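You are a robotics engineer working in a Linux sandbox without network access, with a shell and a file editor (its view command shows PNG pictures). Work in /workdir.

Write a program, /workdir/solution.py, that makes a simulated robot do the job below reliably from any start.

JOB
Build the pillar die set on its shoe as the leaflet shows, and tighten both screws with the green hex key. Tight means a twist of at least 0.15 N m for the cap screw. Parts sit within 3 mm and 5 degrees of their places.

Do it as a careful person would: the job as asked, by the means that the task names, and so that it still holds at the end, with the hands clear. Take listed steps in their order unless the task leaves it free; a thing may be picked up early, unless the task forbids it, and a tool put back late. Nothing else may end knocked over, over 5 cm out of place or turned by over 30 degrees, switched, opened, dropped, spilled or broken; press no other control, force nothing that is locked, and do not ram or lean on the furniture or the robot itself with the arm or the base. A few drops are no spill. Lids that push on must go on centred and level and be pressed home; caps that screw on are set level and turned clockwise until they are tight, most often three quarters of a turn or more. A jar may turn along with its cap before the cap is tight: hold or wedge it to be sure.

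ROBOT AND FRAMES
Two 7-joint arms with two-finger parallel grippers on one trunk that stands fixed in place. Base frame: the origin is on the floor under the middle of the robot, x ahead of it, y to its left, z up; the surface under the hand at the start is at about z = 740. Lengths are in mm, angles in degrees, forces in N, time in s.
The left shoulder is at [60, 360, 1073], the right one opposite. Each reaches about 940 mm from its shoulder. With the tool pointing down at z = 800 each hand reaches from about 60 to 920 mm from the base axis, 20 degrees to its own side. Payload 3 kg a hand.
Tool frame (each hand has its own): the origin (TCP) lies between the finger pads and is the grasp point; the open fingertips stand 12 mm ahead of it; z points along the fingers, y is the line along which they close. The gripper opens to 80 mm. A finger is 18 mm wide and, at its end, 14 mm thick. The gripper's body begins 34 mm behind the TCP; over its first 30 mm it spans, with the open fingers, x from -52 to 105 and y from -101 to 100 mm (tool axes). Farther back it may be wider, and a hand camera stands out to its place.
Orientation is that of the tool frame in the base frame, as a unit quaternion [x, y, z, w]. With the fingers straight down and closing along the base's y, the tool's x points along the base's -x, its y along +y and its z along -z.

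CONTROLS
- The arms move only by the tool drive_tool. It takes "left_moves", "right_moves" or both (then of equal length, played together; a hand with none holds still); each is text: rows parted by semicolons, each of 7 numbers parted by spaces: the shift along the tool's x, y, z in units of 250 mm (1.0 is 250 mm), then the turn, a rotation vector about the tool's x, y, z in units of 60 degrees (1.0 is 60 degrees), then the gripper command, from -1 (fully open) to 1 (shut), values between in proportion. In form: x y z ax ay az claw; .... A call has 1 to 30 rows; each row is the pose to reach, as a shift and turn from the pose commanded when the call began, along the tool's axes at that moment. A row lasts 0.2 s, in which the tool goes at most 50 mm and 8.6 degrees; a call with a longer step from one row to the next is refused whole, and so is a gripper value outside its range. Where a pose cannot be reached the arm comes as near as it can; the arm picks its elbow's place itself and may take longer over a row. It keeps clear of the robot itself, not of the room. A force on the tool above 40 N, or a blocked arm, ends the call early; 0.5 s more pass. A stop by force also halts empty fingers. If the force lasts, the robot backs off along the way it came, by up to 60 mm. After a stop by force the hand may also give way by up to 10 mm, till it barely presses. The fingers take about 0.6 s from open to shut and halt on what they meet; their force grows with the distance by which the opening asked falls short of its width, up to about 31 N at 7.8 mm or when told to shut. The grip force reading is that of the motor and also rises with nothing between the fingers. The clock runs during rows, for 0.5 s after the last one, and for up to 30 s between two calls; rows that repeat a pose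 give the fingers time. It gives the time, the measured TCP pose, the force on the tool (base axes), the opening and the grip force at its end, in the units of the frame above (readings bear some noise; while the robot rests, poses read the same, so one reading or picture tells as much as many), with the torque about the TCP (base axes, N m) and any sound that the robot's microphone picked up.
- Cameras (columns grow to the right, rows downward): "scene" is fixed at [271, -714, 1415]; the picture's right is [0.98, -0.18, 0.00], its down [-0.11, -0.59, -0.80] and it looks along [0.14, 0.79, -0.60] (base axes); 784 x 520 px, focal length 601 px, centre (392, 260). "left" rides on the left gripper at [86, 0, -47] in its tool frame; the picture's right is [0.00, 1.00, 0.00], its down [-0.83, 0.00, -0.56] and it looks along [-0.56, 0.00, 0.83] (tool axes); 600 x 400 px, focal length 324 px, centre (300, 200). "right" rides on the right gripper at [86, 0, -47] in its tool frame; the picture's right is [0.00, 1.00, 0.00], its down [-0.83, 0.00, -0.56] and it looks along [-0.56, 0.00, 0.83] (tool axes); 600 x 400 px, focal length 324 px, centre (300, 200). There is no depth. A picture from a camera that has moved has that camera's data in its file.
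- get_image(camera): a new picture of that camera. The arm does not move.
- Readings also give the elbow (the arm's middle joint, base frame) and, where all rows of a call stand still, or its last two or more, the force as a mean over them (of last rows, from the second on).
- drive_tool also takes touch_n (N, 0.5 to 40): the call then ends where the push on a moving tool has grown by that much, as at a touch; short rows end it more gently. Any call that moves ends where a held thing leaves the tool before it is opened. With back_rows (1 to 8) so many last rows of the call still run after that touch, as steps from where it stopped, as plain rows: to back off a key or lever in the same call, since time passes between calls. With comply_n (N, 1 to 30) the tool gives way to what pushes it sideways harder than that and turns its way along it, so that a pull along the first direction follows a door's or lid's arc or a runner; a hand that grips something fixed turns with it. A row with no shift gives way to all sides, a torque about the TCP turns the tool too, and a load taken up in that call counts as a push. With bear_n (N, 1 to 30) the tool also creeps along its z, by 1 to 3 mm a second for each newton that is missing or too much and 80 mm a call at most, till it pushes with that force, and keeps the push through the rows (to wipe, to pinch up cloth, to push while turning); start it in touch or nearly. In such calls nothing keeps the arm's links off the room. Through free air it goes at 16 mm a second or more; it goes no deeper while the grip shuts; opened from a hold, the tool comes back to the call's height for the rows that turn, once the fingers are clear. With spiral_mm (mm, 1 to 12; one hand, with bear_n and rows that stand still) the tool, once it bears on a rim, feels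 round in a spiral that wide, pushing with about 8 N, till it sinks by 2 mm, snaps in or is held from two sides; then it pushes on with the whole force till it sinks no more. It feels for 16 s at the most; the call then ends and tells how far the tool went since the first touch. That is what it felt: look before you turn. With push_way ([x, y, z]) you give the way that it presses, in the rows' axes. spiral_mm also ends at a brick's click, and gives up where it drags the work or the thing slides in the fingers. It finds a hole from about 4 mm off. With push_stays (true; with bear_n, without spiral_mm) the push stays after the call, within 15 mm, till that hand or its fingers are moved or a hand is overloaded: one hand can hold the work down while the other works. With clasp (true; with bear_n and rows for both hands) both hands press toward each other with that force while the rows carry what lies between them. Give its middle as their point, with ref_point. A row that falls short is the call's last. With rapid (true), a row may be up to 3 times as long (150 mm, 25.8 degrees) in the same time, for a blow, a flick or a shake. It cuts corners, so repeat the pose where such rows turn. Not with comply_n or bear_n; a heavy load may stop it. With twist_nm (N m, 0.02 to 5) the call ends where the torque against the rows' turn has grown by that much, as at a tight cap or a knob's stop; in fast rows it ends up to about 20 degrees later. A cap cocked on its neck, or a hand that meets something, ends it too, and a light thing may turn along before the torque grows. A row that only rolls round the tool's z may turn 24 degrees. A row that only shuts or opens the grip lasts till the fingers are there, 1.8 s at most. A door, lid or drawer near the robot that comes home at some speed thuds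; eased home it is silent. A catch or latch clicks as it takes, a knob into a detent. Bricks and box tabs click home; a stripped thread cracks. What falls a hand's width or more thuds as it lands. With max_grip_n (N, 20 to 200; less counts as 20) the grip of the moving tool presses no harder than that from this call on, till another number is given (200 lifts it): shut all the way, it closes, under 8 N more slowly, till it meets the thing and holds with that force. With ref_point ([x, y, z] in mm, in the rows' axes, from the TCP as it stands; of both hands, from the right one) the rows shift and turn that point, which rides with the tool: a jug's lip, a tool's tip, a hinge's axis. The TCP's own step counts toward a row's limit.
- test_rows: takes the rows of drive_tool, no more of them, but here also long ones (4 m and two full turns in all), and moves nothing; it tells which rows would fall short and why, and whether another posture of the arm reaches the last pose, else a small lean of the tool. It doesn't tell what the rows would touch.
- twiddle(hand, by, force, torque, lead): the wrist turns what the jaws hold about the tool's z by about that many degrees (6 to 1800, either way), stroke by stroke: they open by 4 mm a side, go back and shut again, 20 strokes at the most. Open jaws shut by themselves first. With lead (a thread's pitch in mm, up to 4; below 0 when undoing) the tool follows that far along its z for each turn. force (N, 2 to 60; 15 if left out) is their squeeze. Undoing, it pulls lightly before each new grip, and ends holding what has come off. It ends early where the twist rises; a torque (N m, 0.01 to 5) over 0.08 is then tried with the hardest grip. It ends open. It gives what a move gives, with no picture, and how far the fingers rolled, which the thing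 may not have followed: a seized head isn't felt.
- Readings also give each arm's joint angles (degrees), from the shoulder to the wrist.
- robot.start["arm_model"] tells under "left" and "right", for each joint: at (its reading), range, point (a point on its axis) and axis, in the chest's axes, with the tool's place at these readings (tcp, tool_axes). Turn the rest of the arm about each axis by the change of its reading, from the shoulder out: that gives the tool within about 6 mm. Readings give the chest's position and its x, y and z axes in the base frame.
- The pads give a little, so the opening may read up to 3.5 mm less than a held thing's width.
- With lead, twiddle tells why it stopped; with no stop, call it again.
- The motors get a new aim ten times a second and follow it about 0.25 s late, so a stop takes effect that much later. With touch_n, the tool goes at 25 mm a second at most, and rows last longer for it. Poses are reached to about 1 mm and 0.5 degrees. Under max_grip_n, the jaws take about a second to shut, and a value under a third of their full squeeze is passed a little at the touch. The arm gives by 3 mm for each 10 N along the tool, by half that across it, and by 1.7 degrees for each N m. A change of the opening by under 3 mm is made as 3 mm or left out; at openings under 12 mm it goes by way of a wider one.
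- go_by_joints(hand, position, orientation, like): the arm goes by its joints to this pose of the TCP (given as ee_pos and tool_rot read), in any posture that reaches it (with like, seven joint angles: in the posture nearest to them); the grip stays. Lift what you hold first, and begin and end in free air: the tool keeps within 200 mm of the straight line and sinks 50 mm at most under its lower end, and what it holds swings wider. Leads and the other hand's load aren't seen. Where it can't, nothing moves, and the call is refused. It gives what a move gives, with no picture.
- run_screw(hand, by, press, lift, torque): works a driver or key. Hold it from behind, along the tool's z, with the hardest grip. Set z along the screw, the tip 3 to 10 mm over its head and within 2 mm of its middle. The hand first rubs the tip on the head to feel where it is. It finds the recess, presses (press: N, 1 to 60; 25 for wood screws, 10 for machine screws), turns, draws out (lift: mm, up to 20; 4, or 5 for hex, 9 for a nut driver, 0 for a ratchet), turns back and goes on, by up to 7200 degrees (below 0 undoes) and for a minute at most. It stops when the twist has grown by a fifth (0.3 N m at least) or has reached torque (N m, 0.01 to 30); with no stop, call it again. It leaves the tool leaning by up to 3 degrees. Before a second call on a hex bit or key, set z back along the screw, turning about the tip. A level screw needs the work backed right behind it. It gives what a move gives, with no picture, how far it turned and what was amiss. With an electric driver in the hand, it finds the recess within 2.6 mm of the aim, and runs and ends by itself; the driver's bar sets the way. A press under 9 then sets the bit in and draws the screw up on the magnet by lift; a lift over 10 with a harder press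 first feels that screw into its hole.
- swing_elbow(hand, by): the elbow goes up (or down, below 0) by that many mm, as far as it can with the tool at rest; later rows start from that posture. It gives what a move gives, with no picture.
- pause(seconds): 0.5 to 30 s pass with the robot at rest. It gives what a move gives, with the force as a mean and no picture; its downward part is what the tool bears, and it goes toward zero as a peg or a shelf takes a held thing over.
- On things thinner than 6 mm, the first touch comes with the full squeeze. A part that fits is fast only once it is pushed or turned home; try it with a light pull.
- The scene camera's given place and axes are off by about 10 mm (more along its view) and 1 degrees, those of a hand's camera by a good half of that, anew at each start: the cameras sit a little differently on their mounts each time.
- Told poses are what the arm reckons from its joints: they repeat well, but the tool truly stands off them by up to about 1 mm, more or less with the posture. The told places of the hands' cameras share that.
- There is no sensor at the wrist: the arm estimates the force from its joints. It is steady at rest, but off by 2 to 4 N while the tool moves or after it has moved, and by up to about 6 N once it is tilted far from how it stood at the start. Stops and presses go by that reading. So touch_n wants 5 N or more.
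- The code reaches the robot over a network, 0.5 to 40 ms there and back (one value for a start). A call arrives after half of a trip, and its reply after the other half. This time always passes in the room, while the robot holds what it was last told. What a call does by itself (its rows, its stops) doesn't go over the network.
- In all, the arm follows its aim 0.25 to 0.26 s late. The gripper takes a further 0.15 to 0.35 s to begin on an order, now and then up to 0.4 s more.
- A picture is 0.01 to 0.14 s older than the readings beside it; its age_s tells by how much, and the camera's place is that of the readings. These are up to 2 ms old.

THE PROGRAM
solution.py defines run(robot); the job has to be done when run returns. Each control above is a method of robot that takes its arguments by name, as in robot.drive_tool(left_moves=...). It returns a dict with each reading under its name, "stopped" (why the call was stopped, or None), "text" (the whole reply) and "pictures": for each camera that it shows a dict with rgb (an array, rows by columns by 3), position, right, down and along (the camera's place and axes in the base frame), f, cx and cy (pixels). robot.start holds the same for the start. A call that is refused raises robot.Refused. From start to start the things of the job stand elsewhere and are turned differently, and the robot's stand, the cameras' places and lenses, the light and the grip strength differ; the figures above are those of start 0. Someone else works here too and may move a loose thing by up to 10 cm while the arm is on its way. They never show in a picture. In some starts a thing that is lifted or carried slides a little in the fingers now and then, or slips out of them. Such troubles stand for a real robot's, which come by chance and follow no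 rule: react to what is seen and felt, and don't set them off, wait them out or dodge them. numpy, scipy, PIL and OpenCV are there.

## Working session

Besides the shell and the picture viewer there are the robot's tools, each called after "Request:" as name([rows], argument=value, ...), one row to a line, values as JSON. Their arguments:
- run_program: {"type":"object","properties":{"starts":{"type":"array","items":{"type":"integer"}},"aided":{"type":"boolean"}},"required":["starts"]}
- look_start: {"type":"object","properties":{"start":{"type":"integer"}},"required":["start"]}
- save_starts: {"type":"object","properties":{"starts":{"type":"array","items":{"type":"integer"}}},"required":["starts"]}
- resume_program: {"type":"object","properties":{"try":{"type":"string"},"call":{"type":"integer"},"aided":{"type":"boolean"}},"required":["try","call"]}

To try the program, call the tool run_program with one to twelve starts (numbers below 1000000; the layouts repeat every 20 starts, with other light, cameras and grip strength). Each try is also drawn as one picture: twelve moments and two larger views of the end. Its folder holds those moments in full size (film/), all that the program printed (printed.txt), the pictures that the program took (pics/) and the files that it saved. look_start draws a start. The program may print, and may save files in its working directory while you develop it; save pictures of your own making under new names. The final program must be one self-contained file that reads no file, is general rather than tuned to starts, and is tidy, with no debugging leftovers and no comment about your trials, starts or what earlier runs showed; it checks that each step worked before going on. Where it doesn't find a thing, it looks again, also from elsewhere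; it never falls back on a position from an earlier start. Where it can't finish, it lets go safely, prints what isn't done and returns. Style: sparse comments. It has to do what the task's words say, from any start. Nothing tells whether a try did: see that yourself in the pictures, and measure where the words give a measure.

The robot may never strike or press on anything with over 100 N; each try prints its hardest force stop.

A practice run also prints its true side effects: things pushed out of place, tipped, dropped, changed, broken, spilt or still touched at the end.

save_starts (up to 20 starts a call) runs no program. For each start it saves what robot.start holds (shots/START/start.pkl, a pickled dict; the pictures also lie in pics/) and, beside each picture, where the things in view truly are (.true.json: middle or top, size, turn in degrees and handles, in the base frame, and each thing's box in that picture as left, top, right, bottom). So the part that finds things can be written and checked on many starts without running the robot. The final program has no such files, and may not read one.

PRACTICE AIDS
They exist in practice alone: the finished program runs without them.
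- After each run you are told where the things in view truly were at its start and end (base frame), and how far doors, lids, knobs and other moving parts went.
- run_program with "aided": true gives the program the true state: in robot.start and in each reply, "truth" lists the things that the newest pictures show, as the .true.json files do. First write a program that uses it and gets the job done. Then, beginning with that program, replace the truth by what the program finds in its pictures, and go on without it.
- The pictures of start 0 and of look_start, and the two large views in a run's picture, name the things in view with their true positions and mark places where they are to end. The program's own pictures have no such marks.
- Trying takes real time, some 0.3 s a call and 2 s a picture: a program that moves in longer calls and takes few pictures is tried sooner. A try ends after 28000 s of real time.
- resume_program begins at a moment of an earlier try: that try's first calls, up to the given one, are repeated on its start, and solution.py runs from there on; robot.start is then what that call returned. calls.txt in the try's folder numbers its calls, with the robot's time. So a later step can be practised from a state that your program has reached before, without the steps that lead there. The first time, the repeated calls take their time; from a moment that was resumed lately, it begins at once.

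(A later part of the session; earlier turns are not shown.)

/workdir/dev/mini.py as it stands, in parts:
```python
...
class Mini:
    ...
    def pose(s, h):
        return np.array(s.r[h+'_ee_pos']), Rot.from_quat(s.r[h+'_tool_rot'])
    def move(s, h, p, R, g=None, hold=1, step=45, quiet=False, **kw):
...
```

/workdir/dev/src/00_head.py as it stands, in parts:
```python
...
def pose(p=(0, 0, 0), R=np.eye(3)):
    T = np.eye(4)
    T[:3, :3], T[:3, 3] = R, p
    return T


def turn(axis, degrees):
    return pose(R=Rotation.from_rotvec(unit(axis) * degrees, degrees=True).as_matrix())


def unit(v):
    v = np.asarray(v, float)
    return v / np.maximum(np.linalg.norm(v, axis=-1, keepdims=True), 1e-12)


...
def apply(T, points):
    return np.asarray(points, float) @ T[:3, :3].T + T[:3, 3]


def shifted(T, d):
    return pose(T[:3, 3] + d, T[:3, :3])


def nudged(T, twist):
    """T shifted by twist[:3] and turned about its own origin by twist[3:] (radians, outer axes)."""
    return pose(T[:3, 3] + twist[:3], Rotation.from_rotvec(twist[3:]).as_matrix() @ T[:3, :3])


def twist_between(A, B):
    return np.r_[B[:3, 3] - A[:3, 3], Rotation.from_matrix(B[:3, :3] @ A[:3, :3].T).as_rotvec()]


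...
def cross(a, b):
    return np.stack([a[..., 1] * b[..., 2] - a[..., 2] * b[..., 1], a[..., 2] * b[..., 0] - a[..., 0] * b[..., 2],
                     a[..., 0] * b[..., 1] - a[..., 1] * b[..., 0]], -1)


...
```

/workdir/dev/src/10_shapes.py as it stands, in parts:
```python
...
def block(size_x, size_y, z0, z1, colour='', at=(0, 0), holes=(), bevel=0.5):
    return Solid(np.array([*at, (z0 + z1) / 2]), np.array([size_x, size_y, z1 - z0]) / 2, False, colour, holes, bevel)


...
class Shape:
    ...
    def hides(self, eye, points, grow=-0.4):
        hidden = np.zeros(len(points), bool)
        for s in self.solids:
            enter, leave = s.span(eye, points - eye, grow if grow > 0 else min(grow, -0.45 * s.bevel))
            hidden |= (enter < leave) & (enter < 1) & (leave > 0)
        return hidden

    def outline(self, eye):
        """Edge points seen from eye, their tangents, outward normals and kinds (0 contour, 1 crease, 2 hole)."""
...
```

View /tmp/m.png

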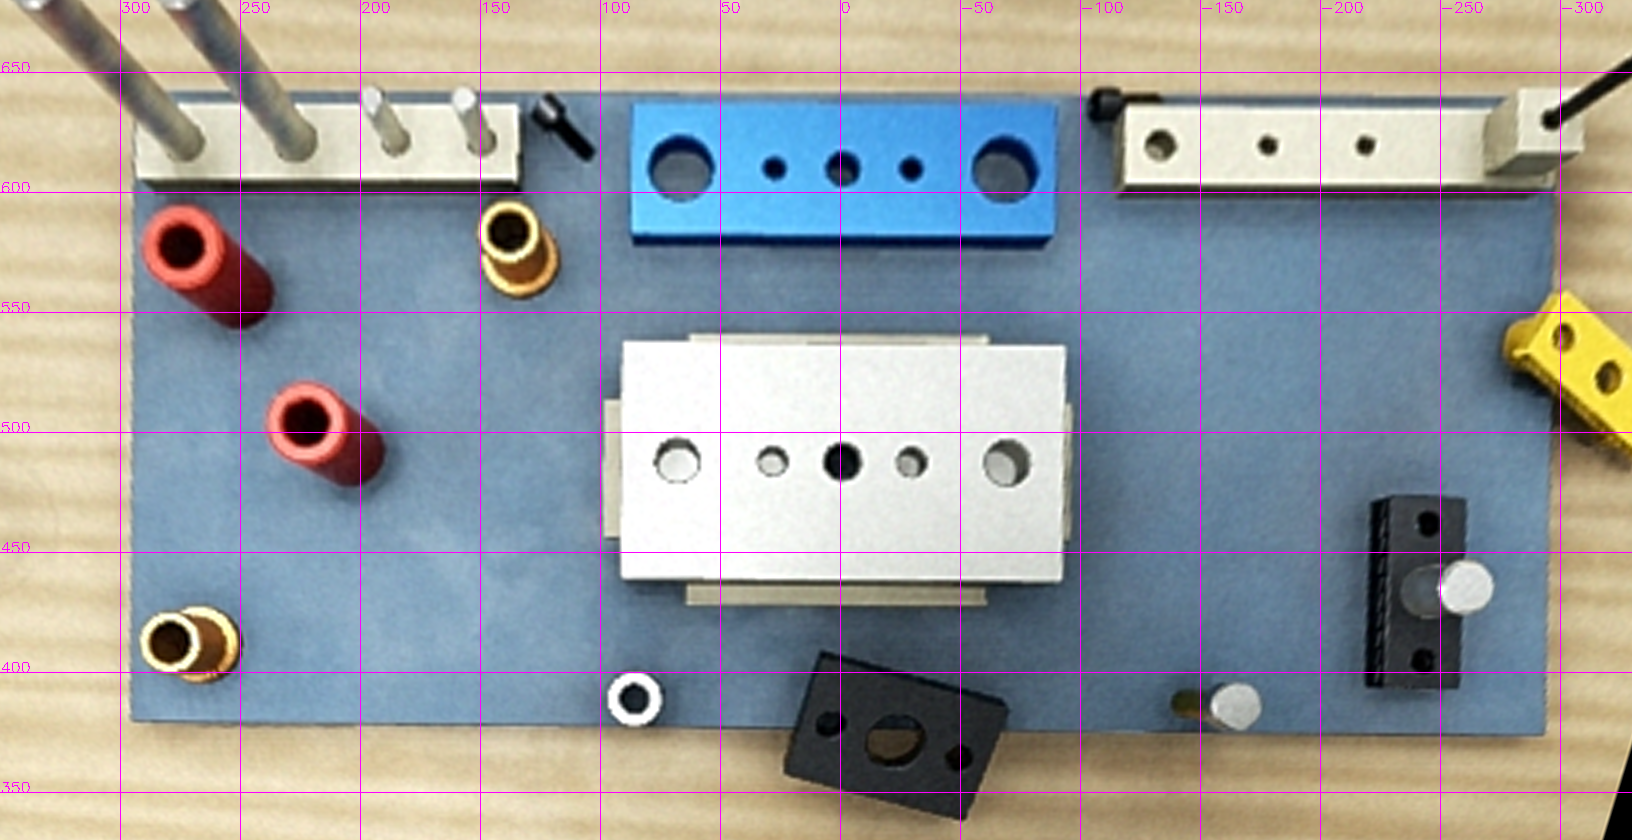

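```bash
cd /workdir/dev/src; cat > 20_view.py <<'E'

# ---------------------------------------------------------------- pictures and edge fitting

def camera_pose(picture):
    R = Rotation.from_matrix(np.array([picture['right'], picture['down'], picture['along']]).T).as_matrix()
    return pose(picture['position'], R)


class View:
    """A picture, its camera's pose, and the posed shapes that stand in its way."""

    def __init__(self, picture, camera, screens=()):
        self.rgb = np.asarray(picture['rgb'], np.float32)
        self.f, self.centre = picture['f'], np.array([picture['cx'], picture['cy']]) - 0.5
        self.size = np.array(self.rgb.shape[1::-1])
        self.camera, self.screens = camera, list(screens)
        smooth = cv2.GaussianBlur(self.rgb, (0, 0), 0.6)
        level = cv2.GaussianBlur(self.rgb.mean(2), (0, 0), 5)[..., None] + 25
        self.slopes = [cv2.Sobel(smooth, cv2.CV_32F, *d) / (8 * level) for d in ((1, 0), (0, 1))]

    @property
    def eye(self):
        return self.camera[:3, 3]

    def project(self, points):
        q = (points - self.eye) @ self.camera[:3, :3]
        depth = np.maximum(q[..., 2], 1e-3)
        return q[..., :2] / depth[..., None] * self.f + self.centre, depth

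    def rays(self, uv):
        d = (np.asarray(uv, float) - self.centre) / self.f
        return np.concatenate([d, np.ones(d.shape[:-1] + (1,))], -1) @ self.camera[:3, :3].T

    def on_level(self, uv, z):
        rays = self.rays(uv)
        return self.eye + rays * ((z - self.eye[2]) / np.minimum(rays[..., 2:], -1e-3))

    def shows(self, points, others=(), margin=3):
        uv, depth = self.project(points)
        seen = (depth > 20) & ((uv > margin) & (uv < self.size - 1 - margin)).all(-1)
        middle = points.mean(0) if len(points) else self.eye
        spread = np.linalg.norm(points - middle, axis=1).max() if len(points) else 0
        sight = middle - self.eye
        for shape, T, grow in [(*s, 2.0) for s in self.screens] + [(*o, -0.4) for o in others]:
            along = np.clip((T[:3, 3] - self.eye) @ sight / max(sight @ sight, 1e-9), 0, 1)
            if np.linalg.norm(self.eye + along * sight - T[:3, 3]) < shape.radius + spread + 3:
                back = inv(T)
                seen &= ~shape.hides(apply(back, self.eye), apply(back, points), grow)
        return seen

    def sample(self, image, uv):
        uv = np.asarray(uv, np.float32)
        return cv2.remap(image, uv if uv.ndim == 3 else uv[None], None, cv2.INTER_LINEAR,
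                         borderMode=cv2.BORDER_REPLICATE).reshape(uv.shape[:-1] + image.shape[2:])

    def strength(self, uv, normal):
        """How strong an edge with that normal is at uv (points by offsets by 2)."""
        gx, gy = (self.sample(g, uv) for g in self.slopes)
        nx, ny = normal[:, :1, None], normal[:, 1:, None]
        across, along = gx * nx + gy * ny, gy * nx - gx * ny
        return np.maximum(np.sqrt(dot(across, across)) - 0.5 * np.sqrt(dot(along, along)), 0)

    def trace(self, shape, T, others=()):
        """A posed shape's visible edges: points, pixels, pixel normals, pixels per mm along them, kinds."""
        P, tangent, outward, kind = shape.outline(apply(inv(T), self.eye))
        P = apply(T, P)
        seen = self.shows(P, others)
        P, tangent, outward, kind = P[seen], tangent[seen] @ T[:3, :3].T, outward[seen] @ T[:3, :3].T, kind[seen]
        uv, depth = self.project(P)
        R = self.camera[:3, :3]
        J = (self.f * R.T[:2] - (uv - self.centre)[..., None] * R.T[2]) / depth[:, None, None]
        normal = unit(np.einsum('nij,nj->ni', J, tangent)[:, ::-1] * [1, -1])
        lever = np.einsum('ni,nij->nj', normal, J)
        sign = np.where(dot(lever, outward) < 0, -1, 1)[:, None]
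        return P, uv, normal * sign, lever * sign, kind

    def match(self, shape, T, reach, others=()):
        """For each visible edge point: its twist Jacobian, the pixels to the picture's edge, a weight."""
        P, uv, normal, lever, kind = self.trace(shape, T, others)
        if len(P) < 4:
            return np.zeros((0, 6)), np.zeros(0), np.zeros(0)
        steps = np.arange(-np.ceil(reach) - 1, np.ceil(reach) + 2)
        s = self.strength(uv[:, None] + steps[:, None] * normal[:, None], normal)
        left, mid, right = s[:, :-2], s[:, 1:-1], s[:, 2:]
        worth = np.where((mid >= left) & (mid > right), mid / (mid + 0.1), 0) * np.exp(-(steps[1:-1] / reach) ** 2)
        best, each = worth.argmax(1), np.arange(len(P))
        left, mid, right = left[each, best], mid[each, best], right[each, best]
        miss = steps[1:-1][best] + 0.5 * (right - left) / np.maximum(2 * mid - left - right, 1e-9)
        weight = np.where(worth[each, best] > 0, np.clip((mid - 0.012) / 0.06, 0, 1), 0) * np.where(kind == 1, 0.4, 1)
        return np.c_[lever, cross(P - T[:3, 3], lever)], np.where(weight > 0, miss, 0), weight


def stiffness(mm, degrees):
    return np.diag(np.r_[np.broadcast_to(mm, 3), np.radians(np.broadcast_to(degrees, 3))] ** -2.0)


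def fit(shape, T, views, prior, others=(), reaches=(5, 4, 3, 2, 2, 2), home=None):
    """Moves T onto the views' edges, held to home by the prior. Gives the pose and what the views tell of it."""
    home = T if home is None else home
    for reach in reaches:
        H, g = np.zeros((6, 6)), np.zeros(6)
        matches = [v.match(shape, T, reach, others) for v in views]
        step = np.zeros(6)
        for _ in range(3):
            H, g = np.zeros((6, 6)), np.zeros(6)
            for J, miss, weight in matches:
                w = weight / (1 + ((miss - J @ step) / (0.3 * reach)) ** 2)
                H, g = H + J.T @ (J * w[:, None]), g + J.T @ (w * miss)
            step = np.linalg.solve(H + prior, g - prior @ twist_between(home, T))
        T = nudged(T, step)
    return T, H


def slide(shape, T, view, reach, others=()):
    """T shifted across the view, by up to reach pixels, to where its edges fit best."""
    P, uv, normal, _, _ = view.trace(shape, T, others)
    if len(P) < 4:
        return T
    some = slice(None, None, 1 + len(P) // 250)
    grid = np.linspace(-reach, reach, 2 * int(reach / 1.5) + 1)
    shifts = np.stack(np.meshgrid(grid, grid), -1).reshape(-1, 2)
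    s = view.strength(uv[some, None] + shifts, normal[some])
    du, dv = shifts[(s / (s + 0.06)).mean(0).argmax()]
    return shifted(T, view.camera[:3, :3] @ [du, dv, 0] * view.project(P.mean(0))[1] / view.f)

E
cd /workdir; cat > dev/lib.py <<'E'
import glob,os,pickle,json,sys,time
_d=os.path.dirname(os.path.abspath(__file__))
exec(compile(''.join(open(f).read() for f in sorted(glob.glob(_d+'/src/*.py'))),'all','exec'))
def tool_of(r,h): return pose(r[h+'_ee_pos'],Rotation.from_quat(r[h+'_tool_rot']).as_matrix())
def draw(view,things,scale=2,crop=None,others=(),rot=True):
    im=cv2.resize(view.rgb.astype('u1'),None,fx=scale,fy=scale,interpolation=cv2.INTER_CUBIC)
    for sh,T in things:
        P,uv,n,l,k=view.trace(sh,T,others)
        for u,kk in zip(uv,k):
            cv2.circle(im,tuple(np.round(((u+0.5)*scale-0.5)*16).astype(int)),10,[(0,255,0),(255,0,255),(255,255,0)][kk],-1,cv2.LINE_AA,4)
    if crop is not None:
        c,r=crop;c=(np.array(c)*scale).astype(int);r=int(r*scale)
        im=cv2.copyMakeBorder(im,r,r,r,r,cv2.BORDER_CONSTANT);c=np.clip(c,0,np.array(im.shape[1::-1])-2*r)
        im=im[c[1]:c[1]+2*r,c[0]:c[0]+2*r]
    return np.ascontiguousarray(im[::-1,::-1]) if rot else im
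def sheet(ims,cols,out='/tmp/m.png'):
    h=max(i.shape[0] for i in ims);w=max(i.shape[1] for i in ims)
    W=np.zeros((h*((len(ims)+cols-1)//cols),w*cols,3),'u1')
    for k,i in enumerate(ims): W[k//cols*h:k//cols*h+i.shape[0],k%cols*w:k%cols*w+i.shape[1]]=i
    cv2.imwrite(out,W[...,::-1])
def label(im,t,y=14):
    cv2.putText(im,t,(3,y),0,.45,(0,0,0),3);cv2.putText(im,t,(3,y),0,.45,(255,255,255),1);return im
np.set_printoptions(precision=2,suppress=True,linewidth=200)
E
cat > dev/geo1.py <<'E'
from lib import *
P0=dict(bx=256,by=574,sx=92,sy=172,sh=22,d=27,p=64,rd=6,rp=9,rc=7.5,shx=-25,
        lx=30,ly=152,lc=197,lh=12,rx=30,ry=172,rcy=-200,rh=12,h1=-132,h2=-176,h3=-215,r1=6.5,r2=4.5,kx=22,kh=38,
        qp=64,qs=27,qrp=13,qrs=4.5,qrc=7)
def model(p):
    g=type('G',(),p)
    return Shape(block(g.bx,g.by,-12,0),
      block(g.sx,g.sy,0,g.sh,at=(g.shx,0),holes=[(g.shx,0,g.rc)]+[(g.shx,s*g.d,g.rd) for s in(-1,1)]+[(g.shx,s*g.p,g.rp) for s in(-1,1)]),
      block(g.lx,g.ly,0,g.lh,at=(102,g.lc)),
      block(g.rx,g.ry,0,g.rh,at=(102,g.rcy),holes=[(102,g.h1,g.r1),(102,g.h2,g.r2),(102,g.h3,g.r2)]),
      block(g.kx,g.kx,g.rh,g.kh,at=(102,-262)),
      block(52,168,0,14,at=(92,0),holes=[(92,0,g.qrc)]+[(92,s*g.qs,g.qrs) for s in(-1,1)]+[(92,s*g.qp,g.qrp) for s in(-1,1)]),
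      *[rod(16,g.lh,113,at=(102,y)) for y in(217,262)],*[rod(10,g.lh,46,at=(102,y)) for y in(143,177)],step=3)
if __name__=='__main__':
    sh=pickle.load(open('../runs/006_start20/shots.pkl','rb'))
    M=model(P0);B=pose((505,10,752));ims=[]
    for k in (0,2,4,5,19,20):
        h,pic,r,_=sh[k] if k<19 else [s for s in sh if s[0]=='right'][k-19+4]
        v=View(pic,camera_pose(pic))
        T=slide(M,B,v,20)
        T,H=fit(M,T,[v],stiffness(20,3),reaches=(10,8,6,5,4,3,3,2,2))
        print(k,twist_between(B,T)*[1,1,1,57,57,57])
        ims.append(draw(v,[(M,T)],1.5))
    sheet(ims,2)
E
cd dev; time python3 geo1.py
```

```text
0 [ 0.48 -6.95 12.92 -0.55 -0.4  -0.61]
2 [-4.26 -4.23  8.74 -0.84 -0.13 -0.76]
4 [-1.   -6.64  9.97 -0.71  0.06 -0.44]
5 [-0.03 -4.68 12.19  0.1  -0.16 -0.44]
19 [-3.07 -7.38 -3.22 -0.66  0.12  0.21]
20 [-6.87 -7.34 -5.49 -1.03  0.21 -0.15]
real	0m1.105s
user	0m1.087s
sys	0m0.150s
```

View /tmp/m.png

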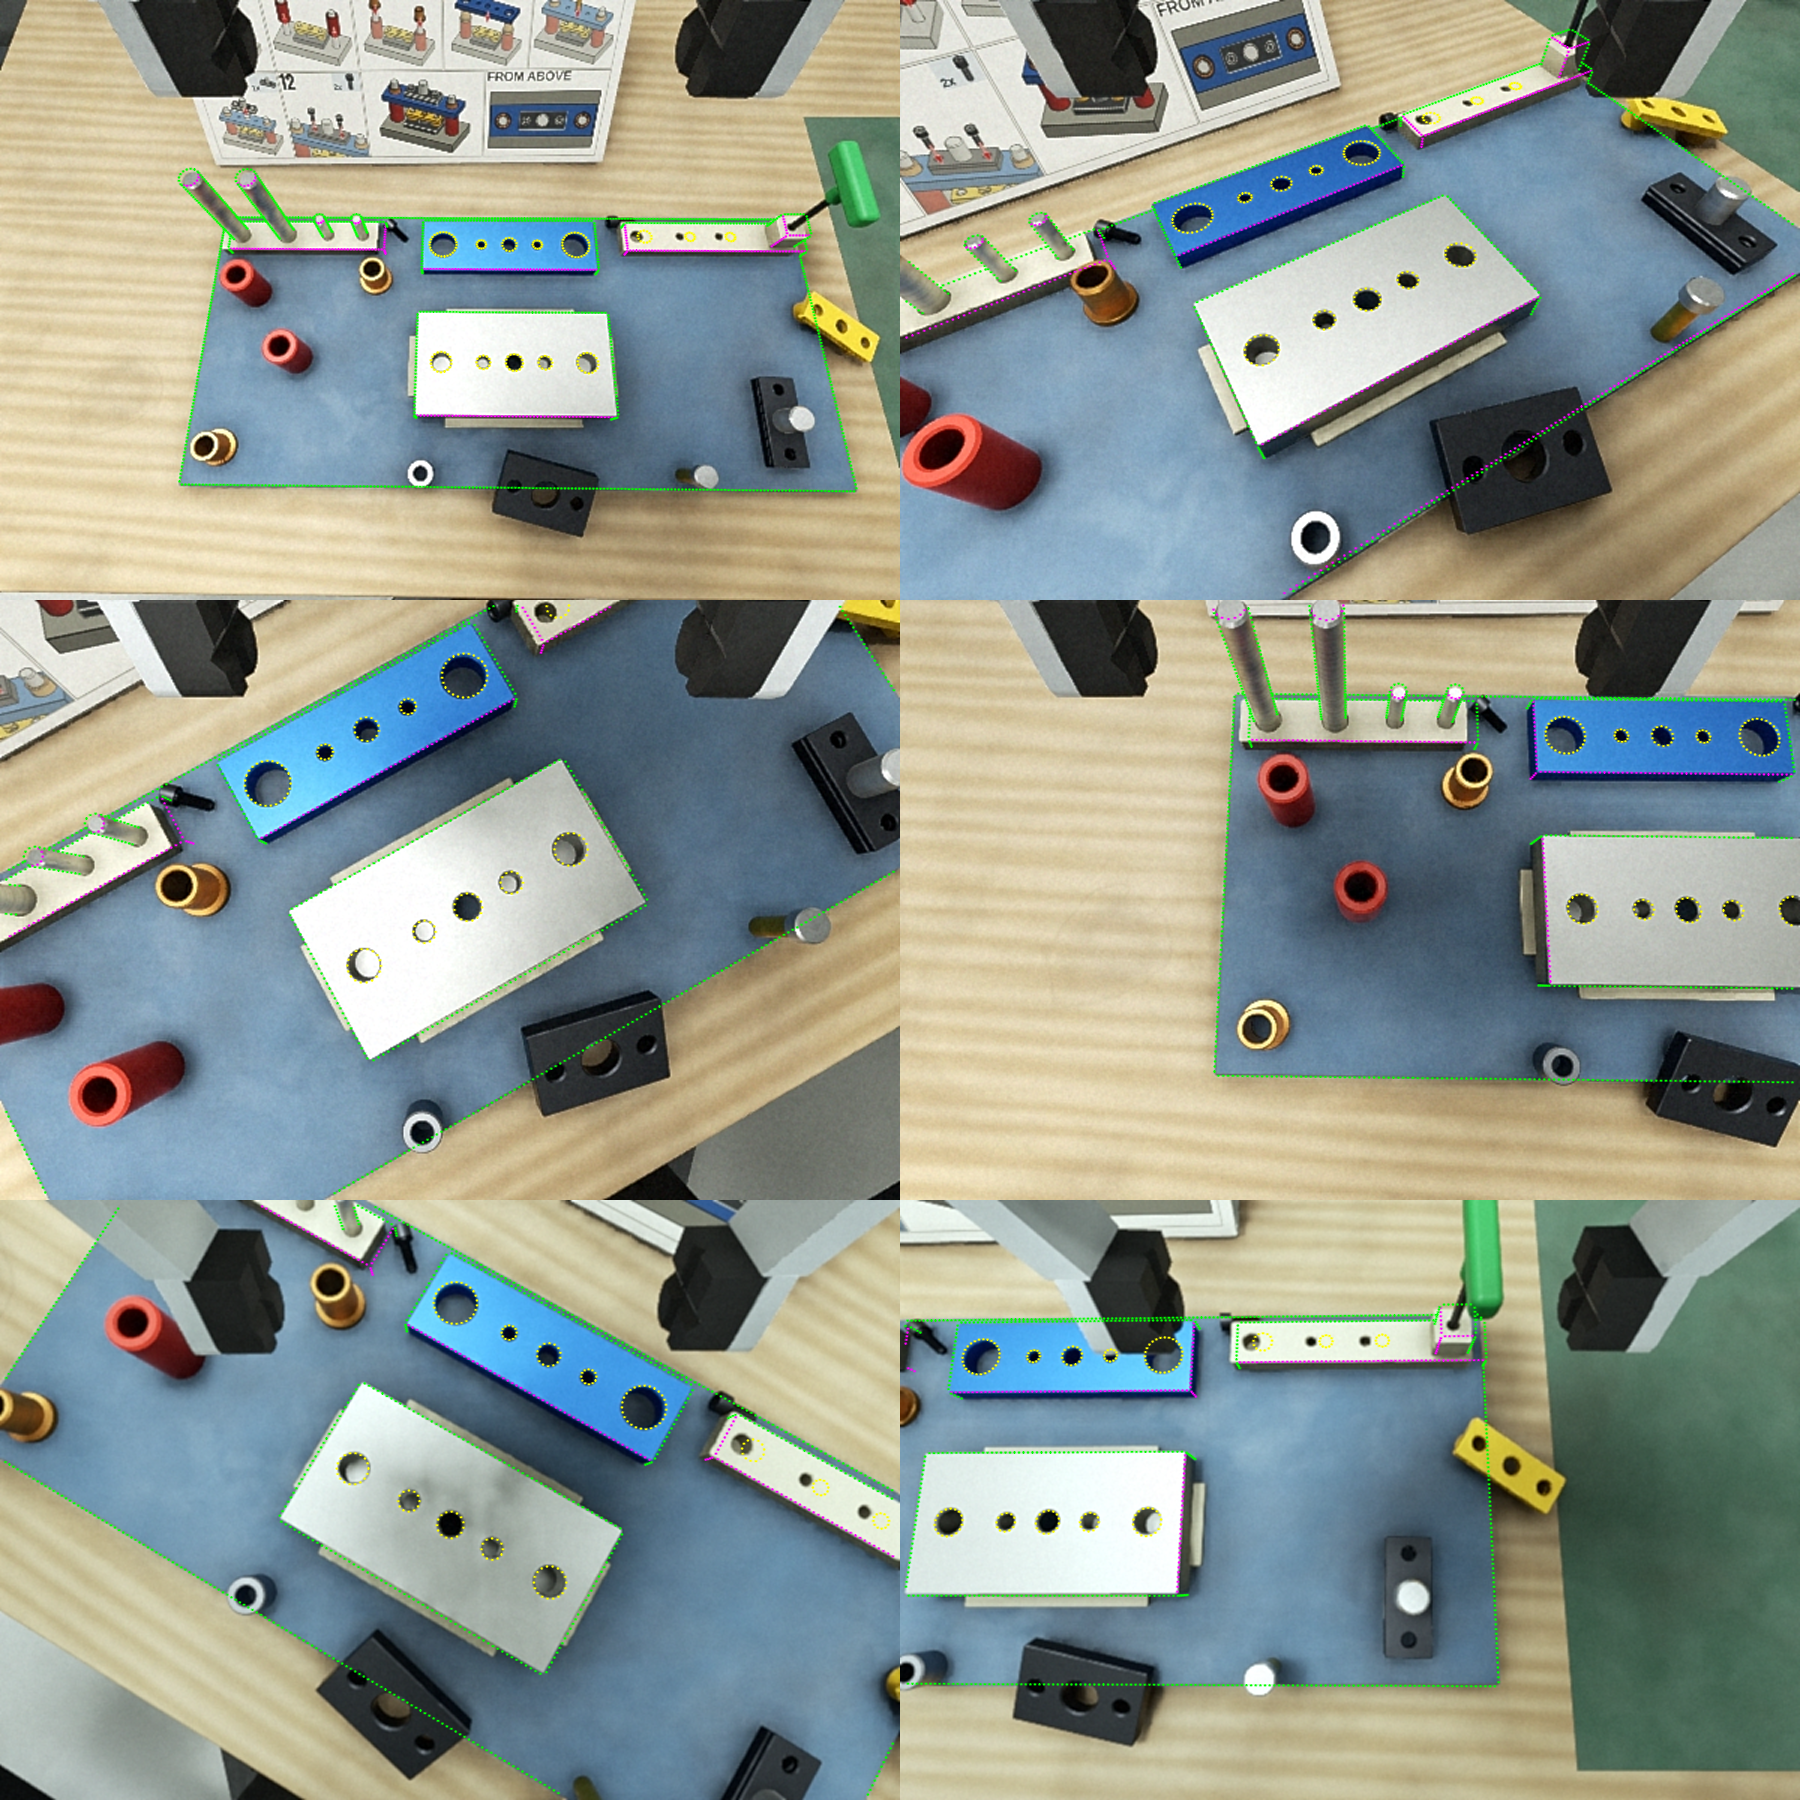

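```bash
cd /workdir/dev; cat > geofit.py <<'E'
from lib import *
def geofit(model,p,free,groups,reaches,prior=None,sig=1.0):
    """groups: list of [views,T,others]; returns params"""
    p=dict(p); prior=stiffness(20,3) if prior is None else prior
    for reach in reaches:
        M=model(p); Ms=[model({**p,k:p[k]+1e-4}) for k in free]
        n=len(free);A=np.eye(n)/sig**2;b=np.zeros(n);res=[]
        for g in groups:
            vs,T,others=g
            T,_=fit(M,T,vs,prior,others,reaches=(reach,reach));g[1]=T
            HH=np.zeros((n+6,n+6));gg=np.zeros(n+6)
            for v in vs:
                J,miss,w=v.match(M,T,reach,others)
                if not len(J): continue
                P,uv,nr,_,_=v.trace(M,T,others);cols=[]
                for m in Ms:
                    u2=v.trace(m,T,others)[1]
                    c=dot(u2-uv,nr)/1e-4 if len(u2)==len(uv) else 0*miss
                    cols.append(np.where(np.abs(c)<30,c,0))
                JJ=np.c_[np.array(cols).T,J];w=w/(1+(miss/(0.3*reach))**2)
                HH+=JJ.T@(JJ*w[:,None]);gg+=JJ.T@(w*miss);res+=list(miss[w>0.05])
            Hi=np.linalg.inv(HH[n:,n:]+prior)
            A+=HH[:n,:n]-HH[:n,n:]@Hi@HH[n:,:n];b+=gg[:n]-HH[:n,n:]@Hi@gg[n:]
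        d=np.linalg.solve(A,b)
        for k,x in zip(free,d): p[k]+=x
    print('med res',np.median(np.abs(res)),{k:round(float(p[k]),2) for k in free})
    return p
E
cat > geo2.py <<'E'
from geofit import *
from geo1 import model,P0
P0.update(bx=252,by=570,sy=170,sx=90,lc=202,ly=148,rcy=-194,ry=170,h1=-126,h2=-170,h3=-208,kh=35)
for s,o in((20,(505,10)),(23,(605,10)),(28,(455,10))):
    sh=pickle.load(open(f'../runs/006_start{s}/shots.pkl','rb'))
    M=model(P0);B=pose((*o,752));G=[]
    for h in('left','right'):
        for hh,pic,r,_ in [s for s in sh if s[0]==h][:7]:
            v=View(pic,camera_pose(pic))
            T=slide(M,B,v,20)
            T,H=fit(M,T,[v],stiffness(20,3),reaches=(10,8,6,5,4,3,3,2,2))
            G.append([[v],T,()])
    p=geofit(model,P0,[k for k in P0 if k not in('sh',)],G,(4,4,3,3,2,2,2,2))
E
time python3 geo2.py
```

```text
med res 0.22357503851126967 {'bx': 259.39, 'by': 579.56, 'sx': 91.47, 'sy': 172.1, 'd': 27.19, 'p': 64.22, 'rd': 5.77, 'rp': 8.85, 'rc': 7.21, 'shx': -25.01, 'lx': 30.8, 'ly': 152.21, 'lc': 204.86, 'lh': 14.15, 'rx': 30.95, 'ry': 168.15, 'rcy': -194.97, 'rh': 13.89, 'h1': -125.1, 'h2': -167.1, 'h3': -205.08, 'r1': 6.0, 'r2': 3.48, 'kx': 23.94, 'kh': 34.37, 'qp': 64.04, 'qs': 27.02, 'qrp': 12.87, 'qrs': 4.24, 'qrc': 6.52}
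med res 0.2070142227533329 {'bx': 259.56, 'by': 579.92, 'sx': 91.51, 'sy': 172.06, 'd': 27.08, 'p': 64.18, 'rd': 5.84, 'rp': 8.91, 'rc': 7.4, 'shx': -25.09, 'lx': 30.52, 'ly': 152.32, 'lc': 205.03, 'lh': 14.17, 'rx': 30.62, 'ry': 168.14, 'rcy': -195.26, 'rh': 13.91, 'h1': -125.25, 'h2': -167.28, 'h3': -205.32, 'r1': 6.22, 'r2': 3.71, 'kx': 23.81, 'kh': 34.42, 'qp': 64.1, 'qs': 27.03, 'qrp': 12.98, 'qrs': 4.45, 'qrc': 6.66}
med res 0.19181764730087308 {'bx': 259.72, 'by': 579.6, 'sx': 91.46, 'sy': 171.91, 'd': 27.05, 'p': 64.15, 'rd': 5.83, 'rp': 8.9, 'rc': 7.31, 'shx': -25.01, 'lx': 30.8, 'ly': 152.11, 'lc': 204.96, 'lh': 14.13, 'rx': 30.85, 'ry': 168.41, 'rcy': -195.21, 'rh': 13.99, 'h1': -125.1, 'h2': -167.1, 'h3': -205.11, 'r1': 6.14, 'r2': 3.63, 'kx': 23.83, 'kh': 34.24, 'qp': 64.05, 'qs': 26.97, 'qrp': 12.91, 'qrs': 4.37, 'qrc': 6.61}
real	0m45.161s
user	1m19.103s
sys	0m0.284s
```

```bash
cd /workdir/dev; cat > src/12_bench.py <<'E'

# The bench frame lies in the middle of the board's top, x toward the racks.
TABLE = -12.0
SHOE_AT, SHOE_TOP = (-25.0, 0.0), 22.0
RACK_X, RACK_TOP = 102.0, 14.0
DOWEL_Y, PILLAR_Y, KEY_Y = 27.0, 64.0, -262.0


def pair(distance, radius):
    return (0, distance, radius), (0, -distance, radius)


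BOARD = Shape(block(260, 580, TABLE, 0),
              block(30.5, 152, 0, RACK_TOP, at=(RACK_X, 205)),
              block(30.5, 168, 0, RACK_TOP, at=(RACK_X, -195),
                    holes=((RACK_X, -125, 6.1), (RACK_X, -167, 3.6), (RACK_X, -205, 3.6))),
              block(24, 24, RACK_TOP, 34.3, at=(RACK_X, KEY_Y)), step=4)
SHOE = Shape(block(91.6, 172, 0, SHOE_TOP, holes=((0, 0, 7.3), *pair(DOWEL_Y, 5.8), *pair(PILLAR_Y, 8.9))))

E
cat > cal1.py <<'E'
from lib import *
from geo1 import model,P0
P0.update(bx=259.6,by=579.7,sx=91.5,sy=172,rd=5.8,rp=8.9,rc=7.3,lx=30.7,ly=152.2,lc=205,lh=14,rx=30.7,ry=168.2,rcy=-195,rh=14,h1=-125,h2=-167,h3=-205,r1=6.1,r2=3.6,kx=23.9,kh=34.3,qrp=12.9,qrs=4.35,qrc=6.6)
M=model(P0)
def calib(run,o,n=7,verbose=True):
    sh=pickle.load(open(f'../runs/{run}/shots.pkl','rb'))
    B=pose((*o,752));out={}
    for h in('left','right'):
        L=[]
        for hh,pic,r,_ in [s for s in sh if s[0]==h][:n]:
            v=View(pic,camera_pose(pic))
            T=slide(M,B,v,20)
            T,H=fit(M,T,[v],stiffness(20,3),reaches=(10,8,6,5,4,3,3,2,2))
            L.append((v.camera,T,H))
        def res(x,raw=False):
            C=nudged(np.eye(4),x[:6]);Bx=nudged(B,np.r_[x[6:9],0,0,x[9]]);r=[]
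            for cam,T,H in L:
                d=twist_between(Bx,cam@C@inv(cam)@T)
                W=np.linalg.inv(np.linalg.inv(H+1e-9*np.eye(6))+np.linalg.inv(stiffness(.3,.05)))
                r.append(d*[1,1,1,57.3,57.3,57.3] if raw else np.linalg.cholesky(W).T@d)
            return np.array(r) if raw else np.r_[np.ravel(r),x[8]/ZS]
        ZS=5
        s=least_squares(res,np.zeros(10),x_scale=[1,1,1,.01,.01,.01,1,1,1,.01])
        x=s.x;sd=np.sqrt(np.diag(np.linalg.inv(s.jac.T@s.jac)))
        if verbose:print(run,h,'mount',x[:6]*[1,1,1,57.3,57.3,57.3],'board',x[6:]*[1,1,1,57.3],'sd',sd[[0,1,2,6,7,8]],'rms',np.sqrt((res(x,True)**2).mean(0)))
        ZS=.01;x=least_squares(res,np.zeros(10),x_scale=[1,1,1,.01,.01,.01,1,1,1,.01]).x
        out[h]=nudged(np.eye(4),x[:6]),nudged(B,np.r_[x[6:9],0,0,x[9]])
    return sh,out
RUNS={'006_start20':(505,10),'006_start21':(555,60),'006_start23':(605,10),'006_start26':(455,-40),'006_start28':(455,10),'006_start29':(505,60)}
if __name__=='__main__':
    for run,o in RUNS.items(): 
        sh,out=calib(run,o);pickle.dump(out,open(f'../runs/{run}/cal.pkl','wb'))
E
time python3 cal1.py
```

```text
006_start20 left mount [ 1.65 -2.69  6.18  0.37  0.73 -0.29] board [-1.35  0.4   0.67 -0.03] sd [0.27 0.36 0.56 0.19 0.18 0.62] rms [0.18 0.27 0.08 0.03 0.06 0.05]
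006_start20 right mount [ 3.63  2.16 -4.48 -0.56  0.49  0.12] board [-1.29  0.32 -1.08 -0.05] sd [0.27 0.37 0.56 0.19 0.18 0.62] rms [0.18 0.29 0.26 0.05 0.07 0.09]
006_start21 left mount [-6.25  0.3  -3.62  0.05 -0.27  0.25] board [-1.    1.35  0.89  0.18] sd [0.27 0.37 0.56 0.19 0.18 0.62] rms [0.16 0.27 0.47 0.07 0.09 0.08]
006_start21 right mount [-2.32 -4.03 -3.02  0.17 -0.03  0.43] board [-0.7   1.05  0.01  0.06] sd [0.28 0.38 0.57 0.19 0.18 0.63] rms [0.26 0.36 0.51 0.04 0.06 0.09]
006_start23 left mount [-2.79 -1.52 -4.54  0.08  0.4  -0.02] board [-0.48 -0.54  0.84  0.01] sd [0.27 0.37 0.57 0.19 0.18 0.63] rms [0.14 0.09 0.21 0.06 0.11 0.07]
006_start23 right mount [-0.93  3.25  0.45 -0.34  0.01 -0.15] board [-0.29 -1.32  0.39 -0.1 ] sd [0.27 0.37 0.57 0.19 0.18 0.63] rms [0.18 0.19 0.28 0.04 0.12 0.05]
006_start26 left mount [-0.2  -3.57 -0.58 -0.22  0.31 -0.1 ] board [ 0.34 -0.96  0.74  0.02] sd [0.26 0.36 0.57 0.19 0.18 0.62] rms [0.11 0.16 0.18 0.03 0.06 0.04]
006_start26 right mount [-9.43  2.38  5.61 -0.32  0.54 -0.16] board [ 0.57 -1.76 -0.54 -0.02] sd [0.27 0.37 0.57 0.19 0.18 0.62] rms [0.15 0.23 0.14 0.06 0.07 0.08]
006_start28 left mount [ 1.24  2.21 -7.   -0.15 -0.12 -0.22] board [-0.65  1.    0.97  0.11] sd [0.27 0.36 0.56 0.19 0.18 0.61] rms [0.11 0.23 0.43 0.03 0.07 0.09]
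006_start28 right mount [ 3.12 -4.52 -7.14 -0.25  0.14  0.17] board [-1.68  0.1   1.32  0.07] sd [0.27 0.37 0.57 0.19 0.18 0.62] rms [0.11 0.34 0.21 0.06 0.12 0.08]
006_start29 left mount [ 0.89  7.17 -6.54  0.05 -0.02  0.63] board [-0.77  1.8   1.04  0.06] sd [0.27 0.37 0.57 0.19 0.18 0.62] rms [0.17 0.22 0.3  0.05 0.09 0.05]
006_start29 right mount [ -1.9   -2.11 -10.06   0.05  -0.86   0.53] board [-1.58  1.78 -0.39  0.  ] sd [0.27 0.37 0.56 0.19 0.18 0.62] rms [0.25 0.33 0.48 0.07 0.1  0.07]
real	0m7.748s
user	0m7.656s
sys	0m0.379s
```

```bash
cd /workdir/dev; cat > crops.py <<'E'
from lib import *
from cal1 import RUNS
def load(run):
    sh=pickle.load(open(f'../runs/{run}/shots.pkl','rb'));cal=pickle.load(open(f'../runs/{run}/cal.pkl','rb'))
    vs=[];parts={}
    for h,pic,r,tr in sh:
        v=View(pic,camera_pose(pic)@cal[h][0]);v.hand=h;v.tool=tool_of(r,h);vs.append(v)
        for t in tr:
            if not any(k[0]==t['name'] and np.linalg.norm(np.array(k[1])-t['centre'])<5 for k in parts): parts[(t['name'],tuple(t['centre']))]=t
    return vs,list(parts.values()),cal
def crop(v,c,r,size=240):
    uv,d=v.project(np.array(c,float));rp=r*v.f/d
    im=draw(v,[],size/2/rp,(uv,rp));return cv2.resize(im,(size,size))
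if __name__=='__main__':
    ims={}
    for run in RUNS:
        vs,parts,cal=load(run)
        for t in parts:
            c=np.array(t['centre'])
            ok=[v for v in vs if v.shows(c[None],margin=40)[0] and v.project(c)[0][1]<290]
            ok.sort(key=lambda v:v.project(c)[1])
            for v in ok[:2]: ims.setdefault(t['name'],[]).append((t['tilt'],label(crop(v,c,max(t['size'])*.65+4),f"{run[-2:]} T{t['tilt']}")))
    out=[]
    for n,k in (('stripper bridge',8),('shank plate',8),('cap screw',8),('headed punch',4),('guide bush',4),('die button',4),('urethane spring',2),('die plate',2)):
        L=sorted(ims[n],key=lambda a:-a[0]);idx=np.linspace(0,len(L)-1,k).astype(int) if n in('cap screw','shank plate') else range(k)
        out+=[L[i][1] for i in idx]
    sheet(out,8)
E
python3 crops.py
```

```text
(no output)
```

View /tmp/m.png

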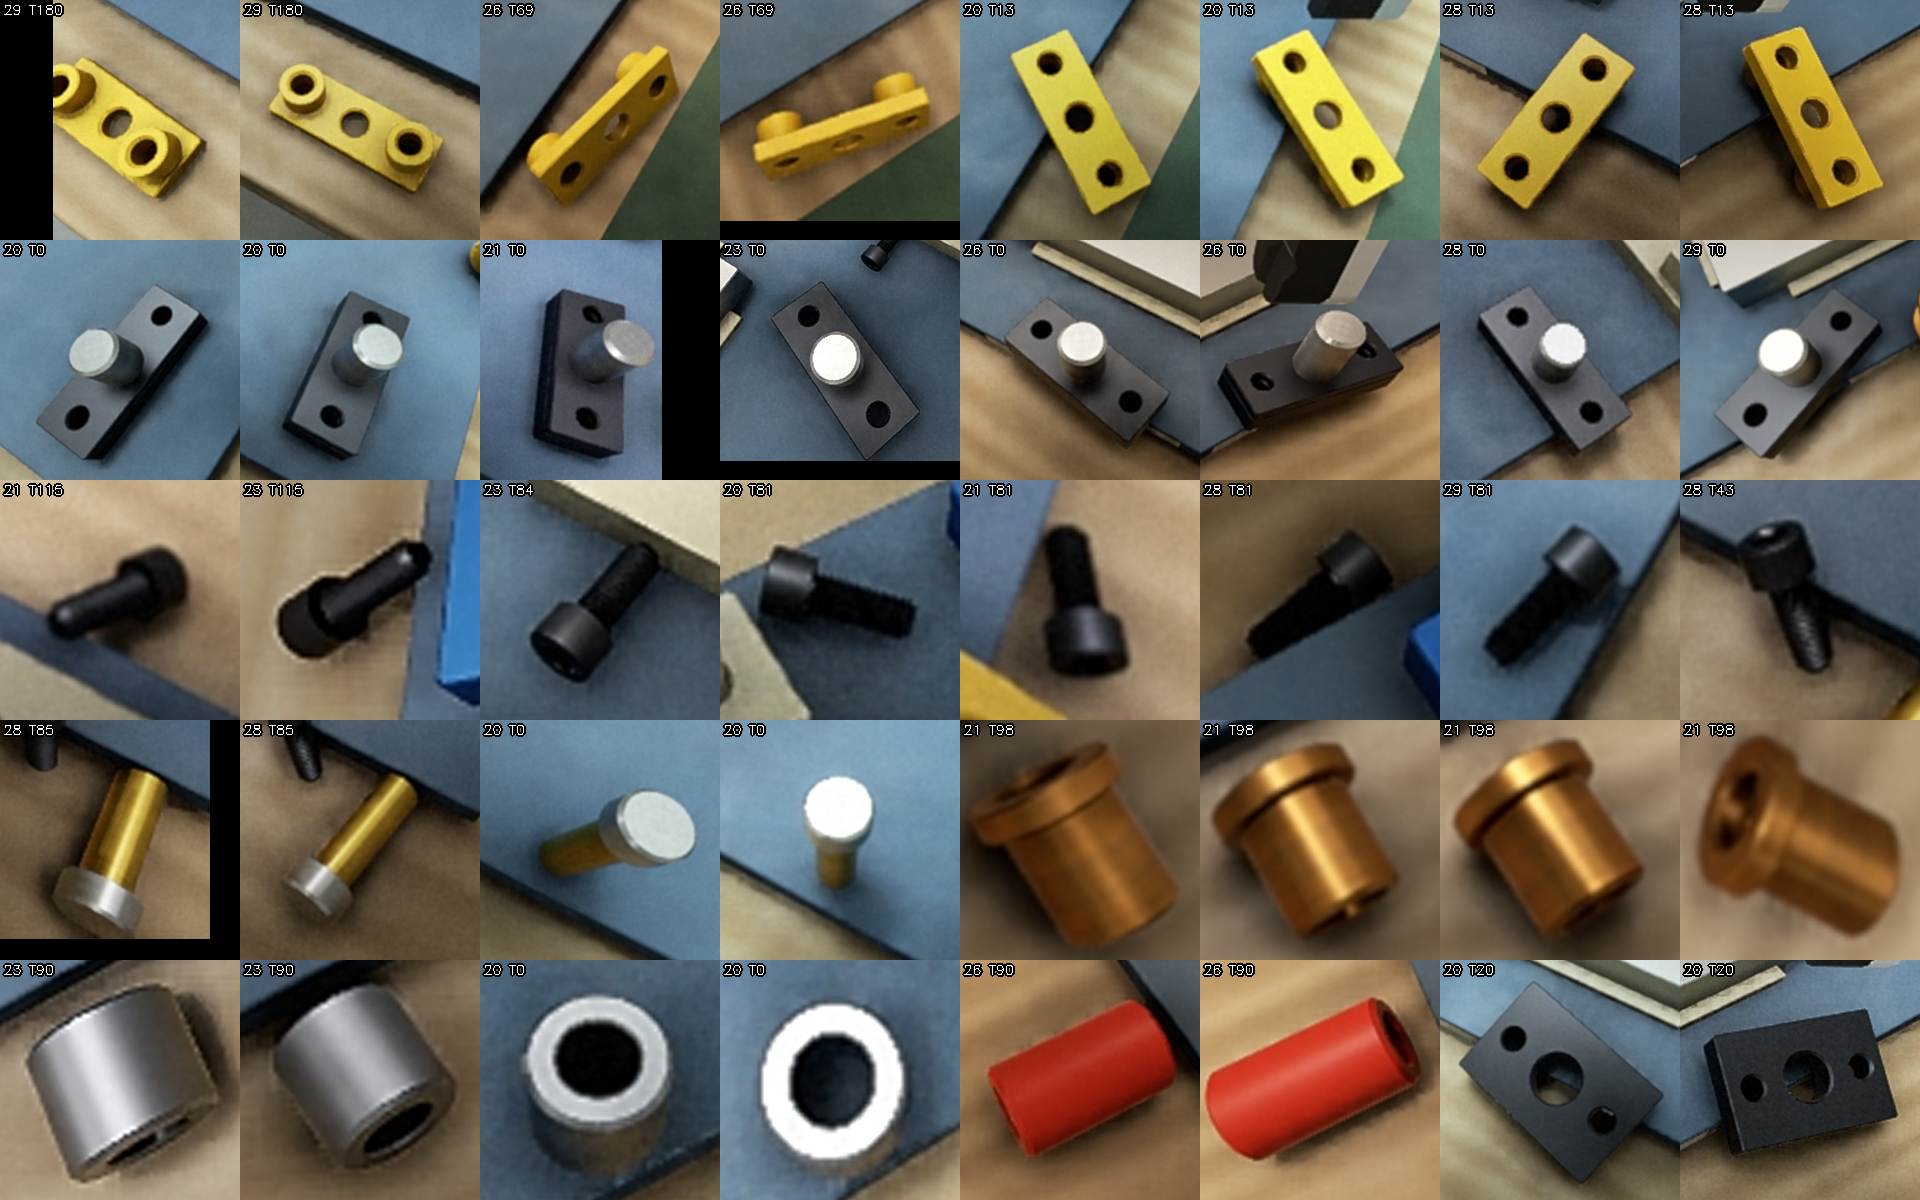

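```bash
cd /workdir/dev; cat > geo3.py <<'E'
from geofit import *
from crops import *
from geo1 import model,P0
G=lambda p:type('G',(),p)
def bridge(p):
    g=G(p);return Shape(block(g.w,g.l,9-g.t,9,holes=((0,0,g.rc),*pair(27,g.r))),*[rod(g.f,-9,9-g.t,at=(0,s*27),bore=2*g.rb,bevel=.6) for s in(-1,1)],step=1.5)
def shank(p):
    g=G(p);return Shape(block(g.w,g.l,-19,-19+g.t,holes=pair(g.y,g.r)),rod(g.d,-19+g.t,g.top,bevel=g.b),step=1.5)
def screw(p):
    g=G(p);return Shape(rod(g.D,14-g.h,g.top,bevel=g.b),rod(g.d,-14,14-g.h,bevel=g.b2),step=1)
def punch(p):
    g=G(p);return Shape(rod(g.D,22.5-g.h,g.top,bevel=g.b),rod(g.d,-22.5,22.5-g.h,bevel=g.b2),step=1)
def bush(p):
    g=G(p);return Shape(rod(g.D,-15,-15+g.h,bore=g.i,bevel=g.b),rod(g.d,-15+g.h,g.top,bore=g.i,bevel=g.b2),step=1.5)
def tube(p):
    g=G(p);return Shape(rod(g.D,-g.L/2,g.L/2,bore=g.i,bevel=g.b),step=1.5)
def die(p):
    g=G(p);return Shape(block(g.w,g.l,-6,g.top,holes=((0,0,g.rc),*pair(g.y,g.r))),step=1.5)
MODELS={'stripper bridge':(bridge,dict(w=28,l=76,t=8,rc=7,r=5.8,f=20,rb=5.8)),
'shank plate':(shank,dict(w=30,l=76,t=14,y=27,r=4.8,d=20,top=19,b=1.5)),
'cap screw':(screw,dict(D=13,h=8,top=14,d=7.5,b=1,b2=1.5)),
'headed punch':(punch,dict(D=18,h=7,top=22.5,d=11,b=1,b2=1)),
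'guide bush':(bush,dict(D=31,h=5,i=17.5,d=24,top=15,b=1,b2=1)),
'die button':(tube,dict(D=22,L=20,i=13,b=1)),'urethane spring':(tube,dict(D=30,L=50,i=18,b=2)),
'die plate':(die,dict(w=52,l=78,top=6,rc=11.8,y=27,r=5.8))}
def escore(M,T,vs):
    s=n=0
    for v in vs:
        J,m,w=v.match(M,T,2);s+=(w*np.exp(-m**2)).sum();n+=len(m)
    return s/max(n,1)
data={r:load(r) for r in RUNS}
ims=[]
for name,(f,p) in MODELS.items():
    M=f(p);groups=[]
    for run,(vs,parts,cal) in data.items():
        for t in parts:
            if t['name']!=name: continue
            c=np.array(t['centre'])+(cal['left'][1][:3,3]-[*RUNS[run],752])
            ok=[v for v in vs if v.shows(c[None],margin=25)[0] and v.project(c)[0][1]<290 and v.project(c)[1]<380]
            ok.sort(key=lambda v:v.project(c)[1])
            ok=[v for v in ok if v.hand==ok[0].hand][:4]
            if len(ok)<2: continue
            hy=[]
            for a in range(0,360,15) if t['tilt'] not in(0,180) else [0]:
                R=(turn([np.cos(np.radians(a)),np.sin(np.radians(a)),0],t['tilt'])@turn(Z,t['yaw']+90 if t['tilt']!=180 else -t['yaw']+90))
                for R in ([R] if t['tilt']<45 or name!='stripper bridge' else [turn(Z,t['yaw']+90+s)@turn(Y,t['tilt']) for s in(0,180)]):
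                    T,_=fit(M,shifted(R,c),ok,stiffness(2,10),reaches=(4,3,2));hy.append((escore(M,T,ok),T))
                if t['tilt']>45 and name=='stripper bridge': break
            s,T=max(hy,key=lambda a:a[0])
            if s>.3: groups.append([ok,T,()])
    print(name,len(groups))
    p=geofit(f,p,list(p),groups,(3,3,2,2,2,2),prior=stiffness(2,5))
    M=f(p)
    for ok,T,_ in groups[:4]:
        v=ok[0];uv,d=v.project(T[:3,3]);rp=(M.radius+5)*v.f/d
        ims.append(cv2.resize(draw(v,[(M,T)],120/rp,(uv,rp)),(240,240)))
sheet(ims,8)
E
time python3 geo3.py
```

```text
stripper bridge 6
med res 0.3043497080888061 {'w': 28.01, 'l': 76.1, 't': 6.44, 'rc': 6.25, 'r': 5.13, 'f': 19.56, 'rb': 5.17}
shank plate 6
med res 0.3189105406265604 {'w': 29.38, 'l': 75.51, 't': 14.1, 'y': 27.06, 'r': 4.92, 'd': 19.77, 'top': 17.53, 'b': 0.06}
cap screw 12
med res 0.2556321361822853 {'D': 12.39, 'h': 8.35, 'top': 13.69, 'd': 7.38, 'b': 0.35, 'b2': 1.37}
headed punch 6
med res 0.42590941422118256 {'D': 17.29, 'h': 7.67, 'top': 22.27, 'd': 11.47, 'b': -0.02, 'b2': 1.23}
guide bush 12
med res 0.3376750335581326 {'D': 30.39, 'h': 4.65, 'i': 16.9, 'd': 23.39, 'top': 14.46, 'b': -0.08, 'b2': 1.61}
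die button 6
med res 0.3357590970639892 {'D': 21.06, 'L': 19.75, 'i': 12.23, 'b': 0.45}
urethane spring 12
med res 0.3027194875467466 {'D': 29.87, 'L': 47.74, 'i': 16.86, 'b': -0.09}
die plate 6
med res 0.3594188923646391 {'w': 51.39, 'l': 77.55, 'top': 6.28, 'rc': 12.05, 'y': 27.01, 'r': 6.06}
real	0m19.657s
user	0m18.462s
sys	0m1.373s
```

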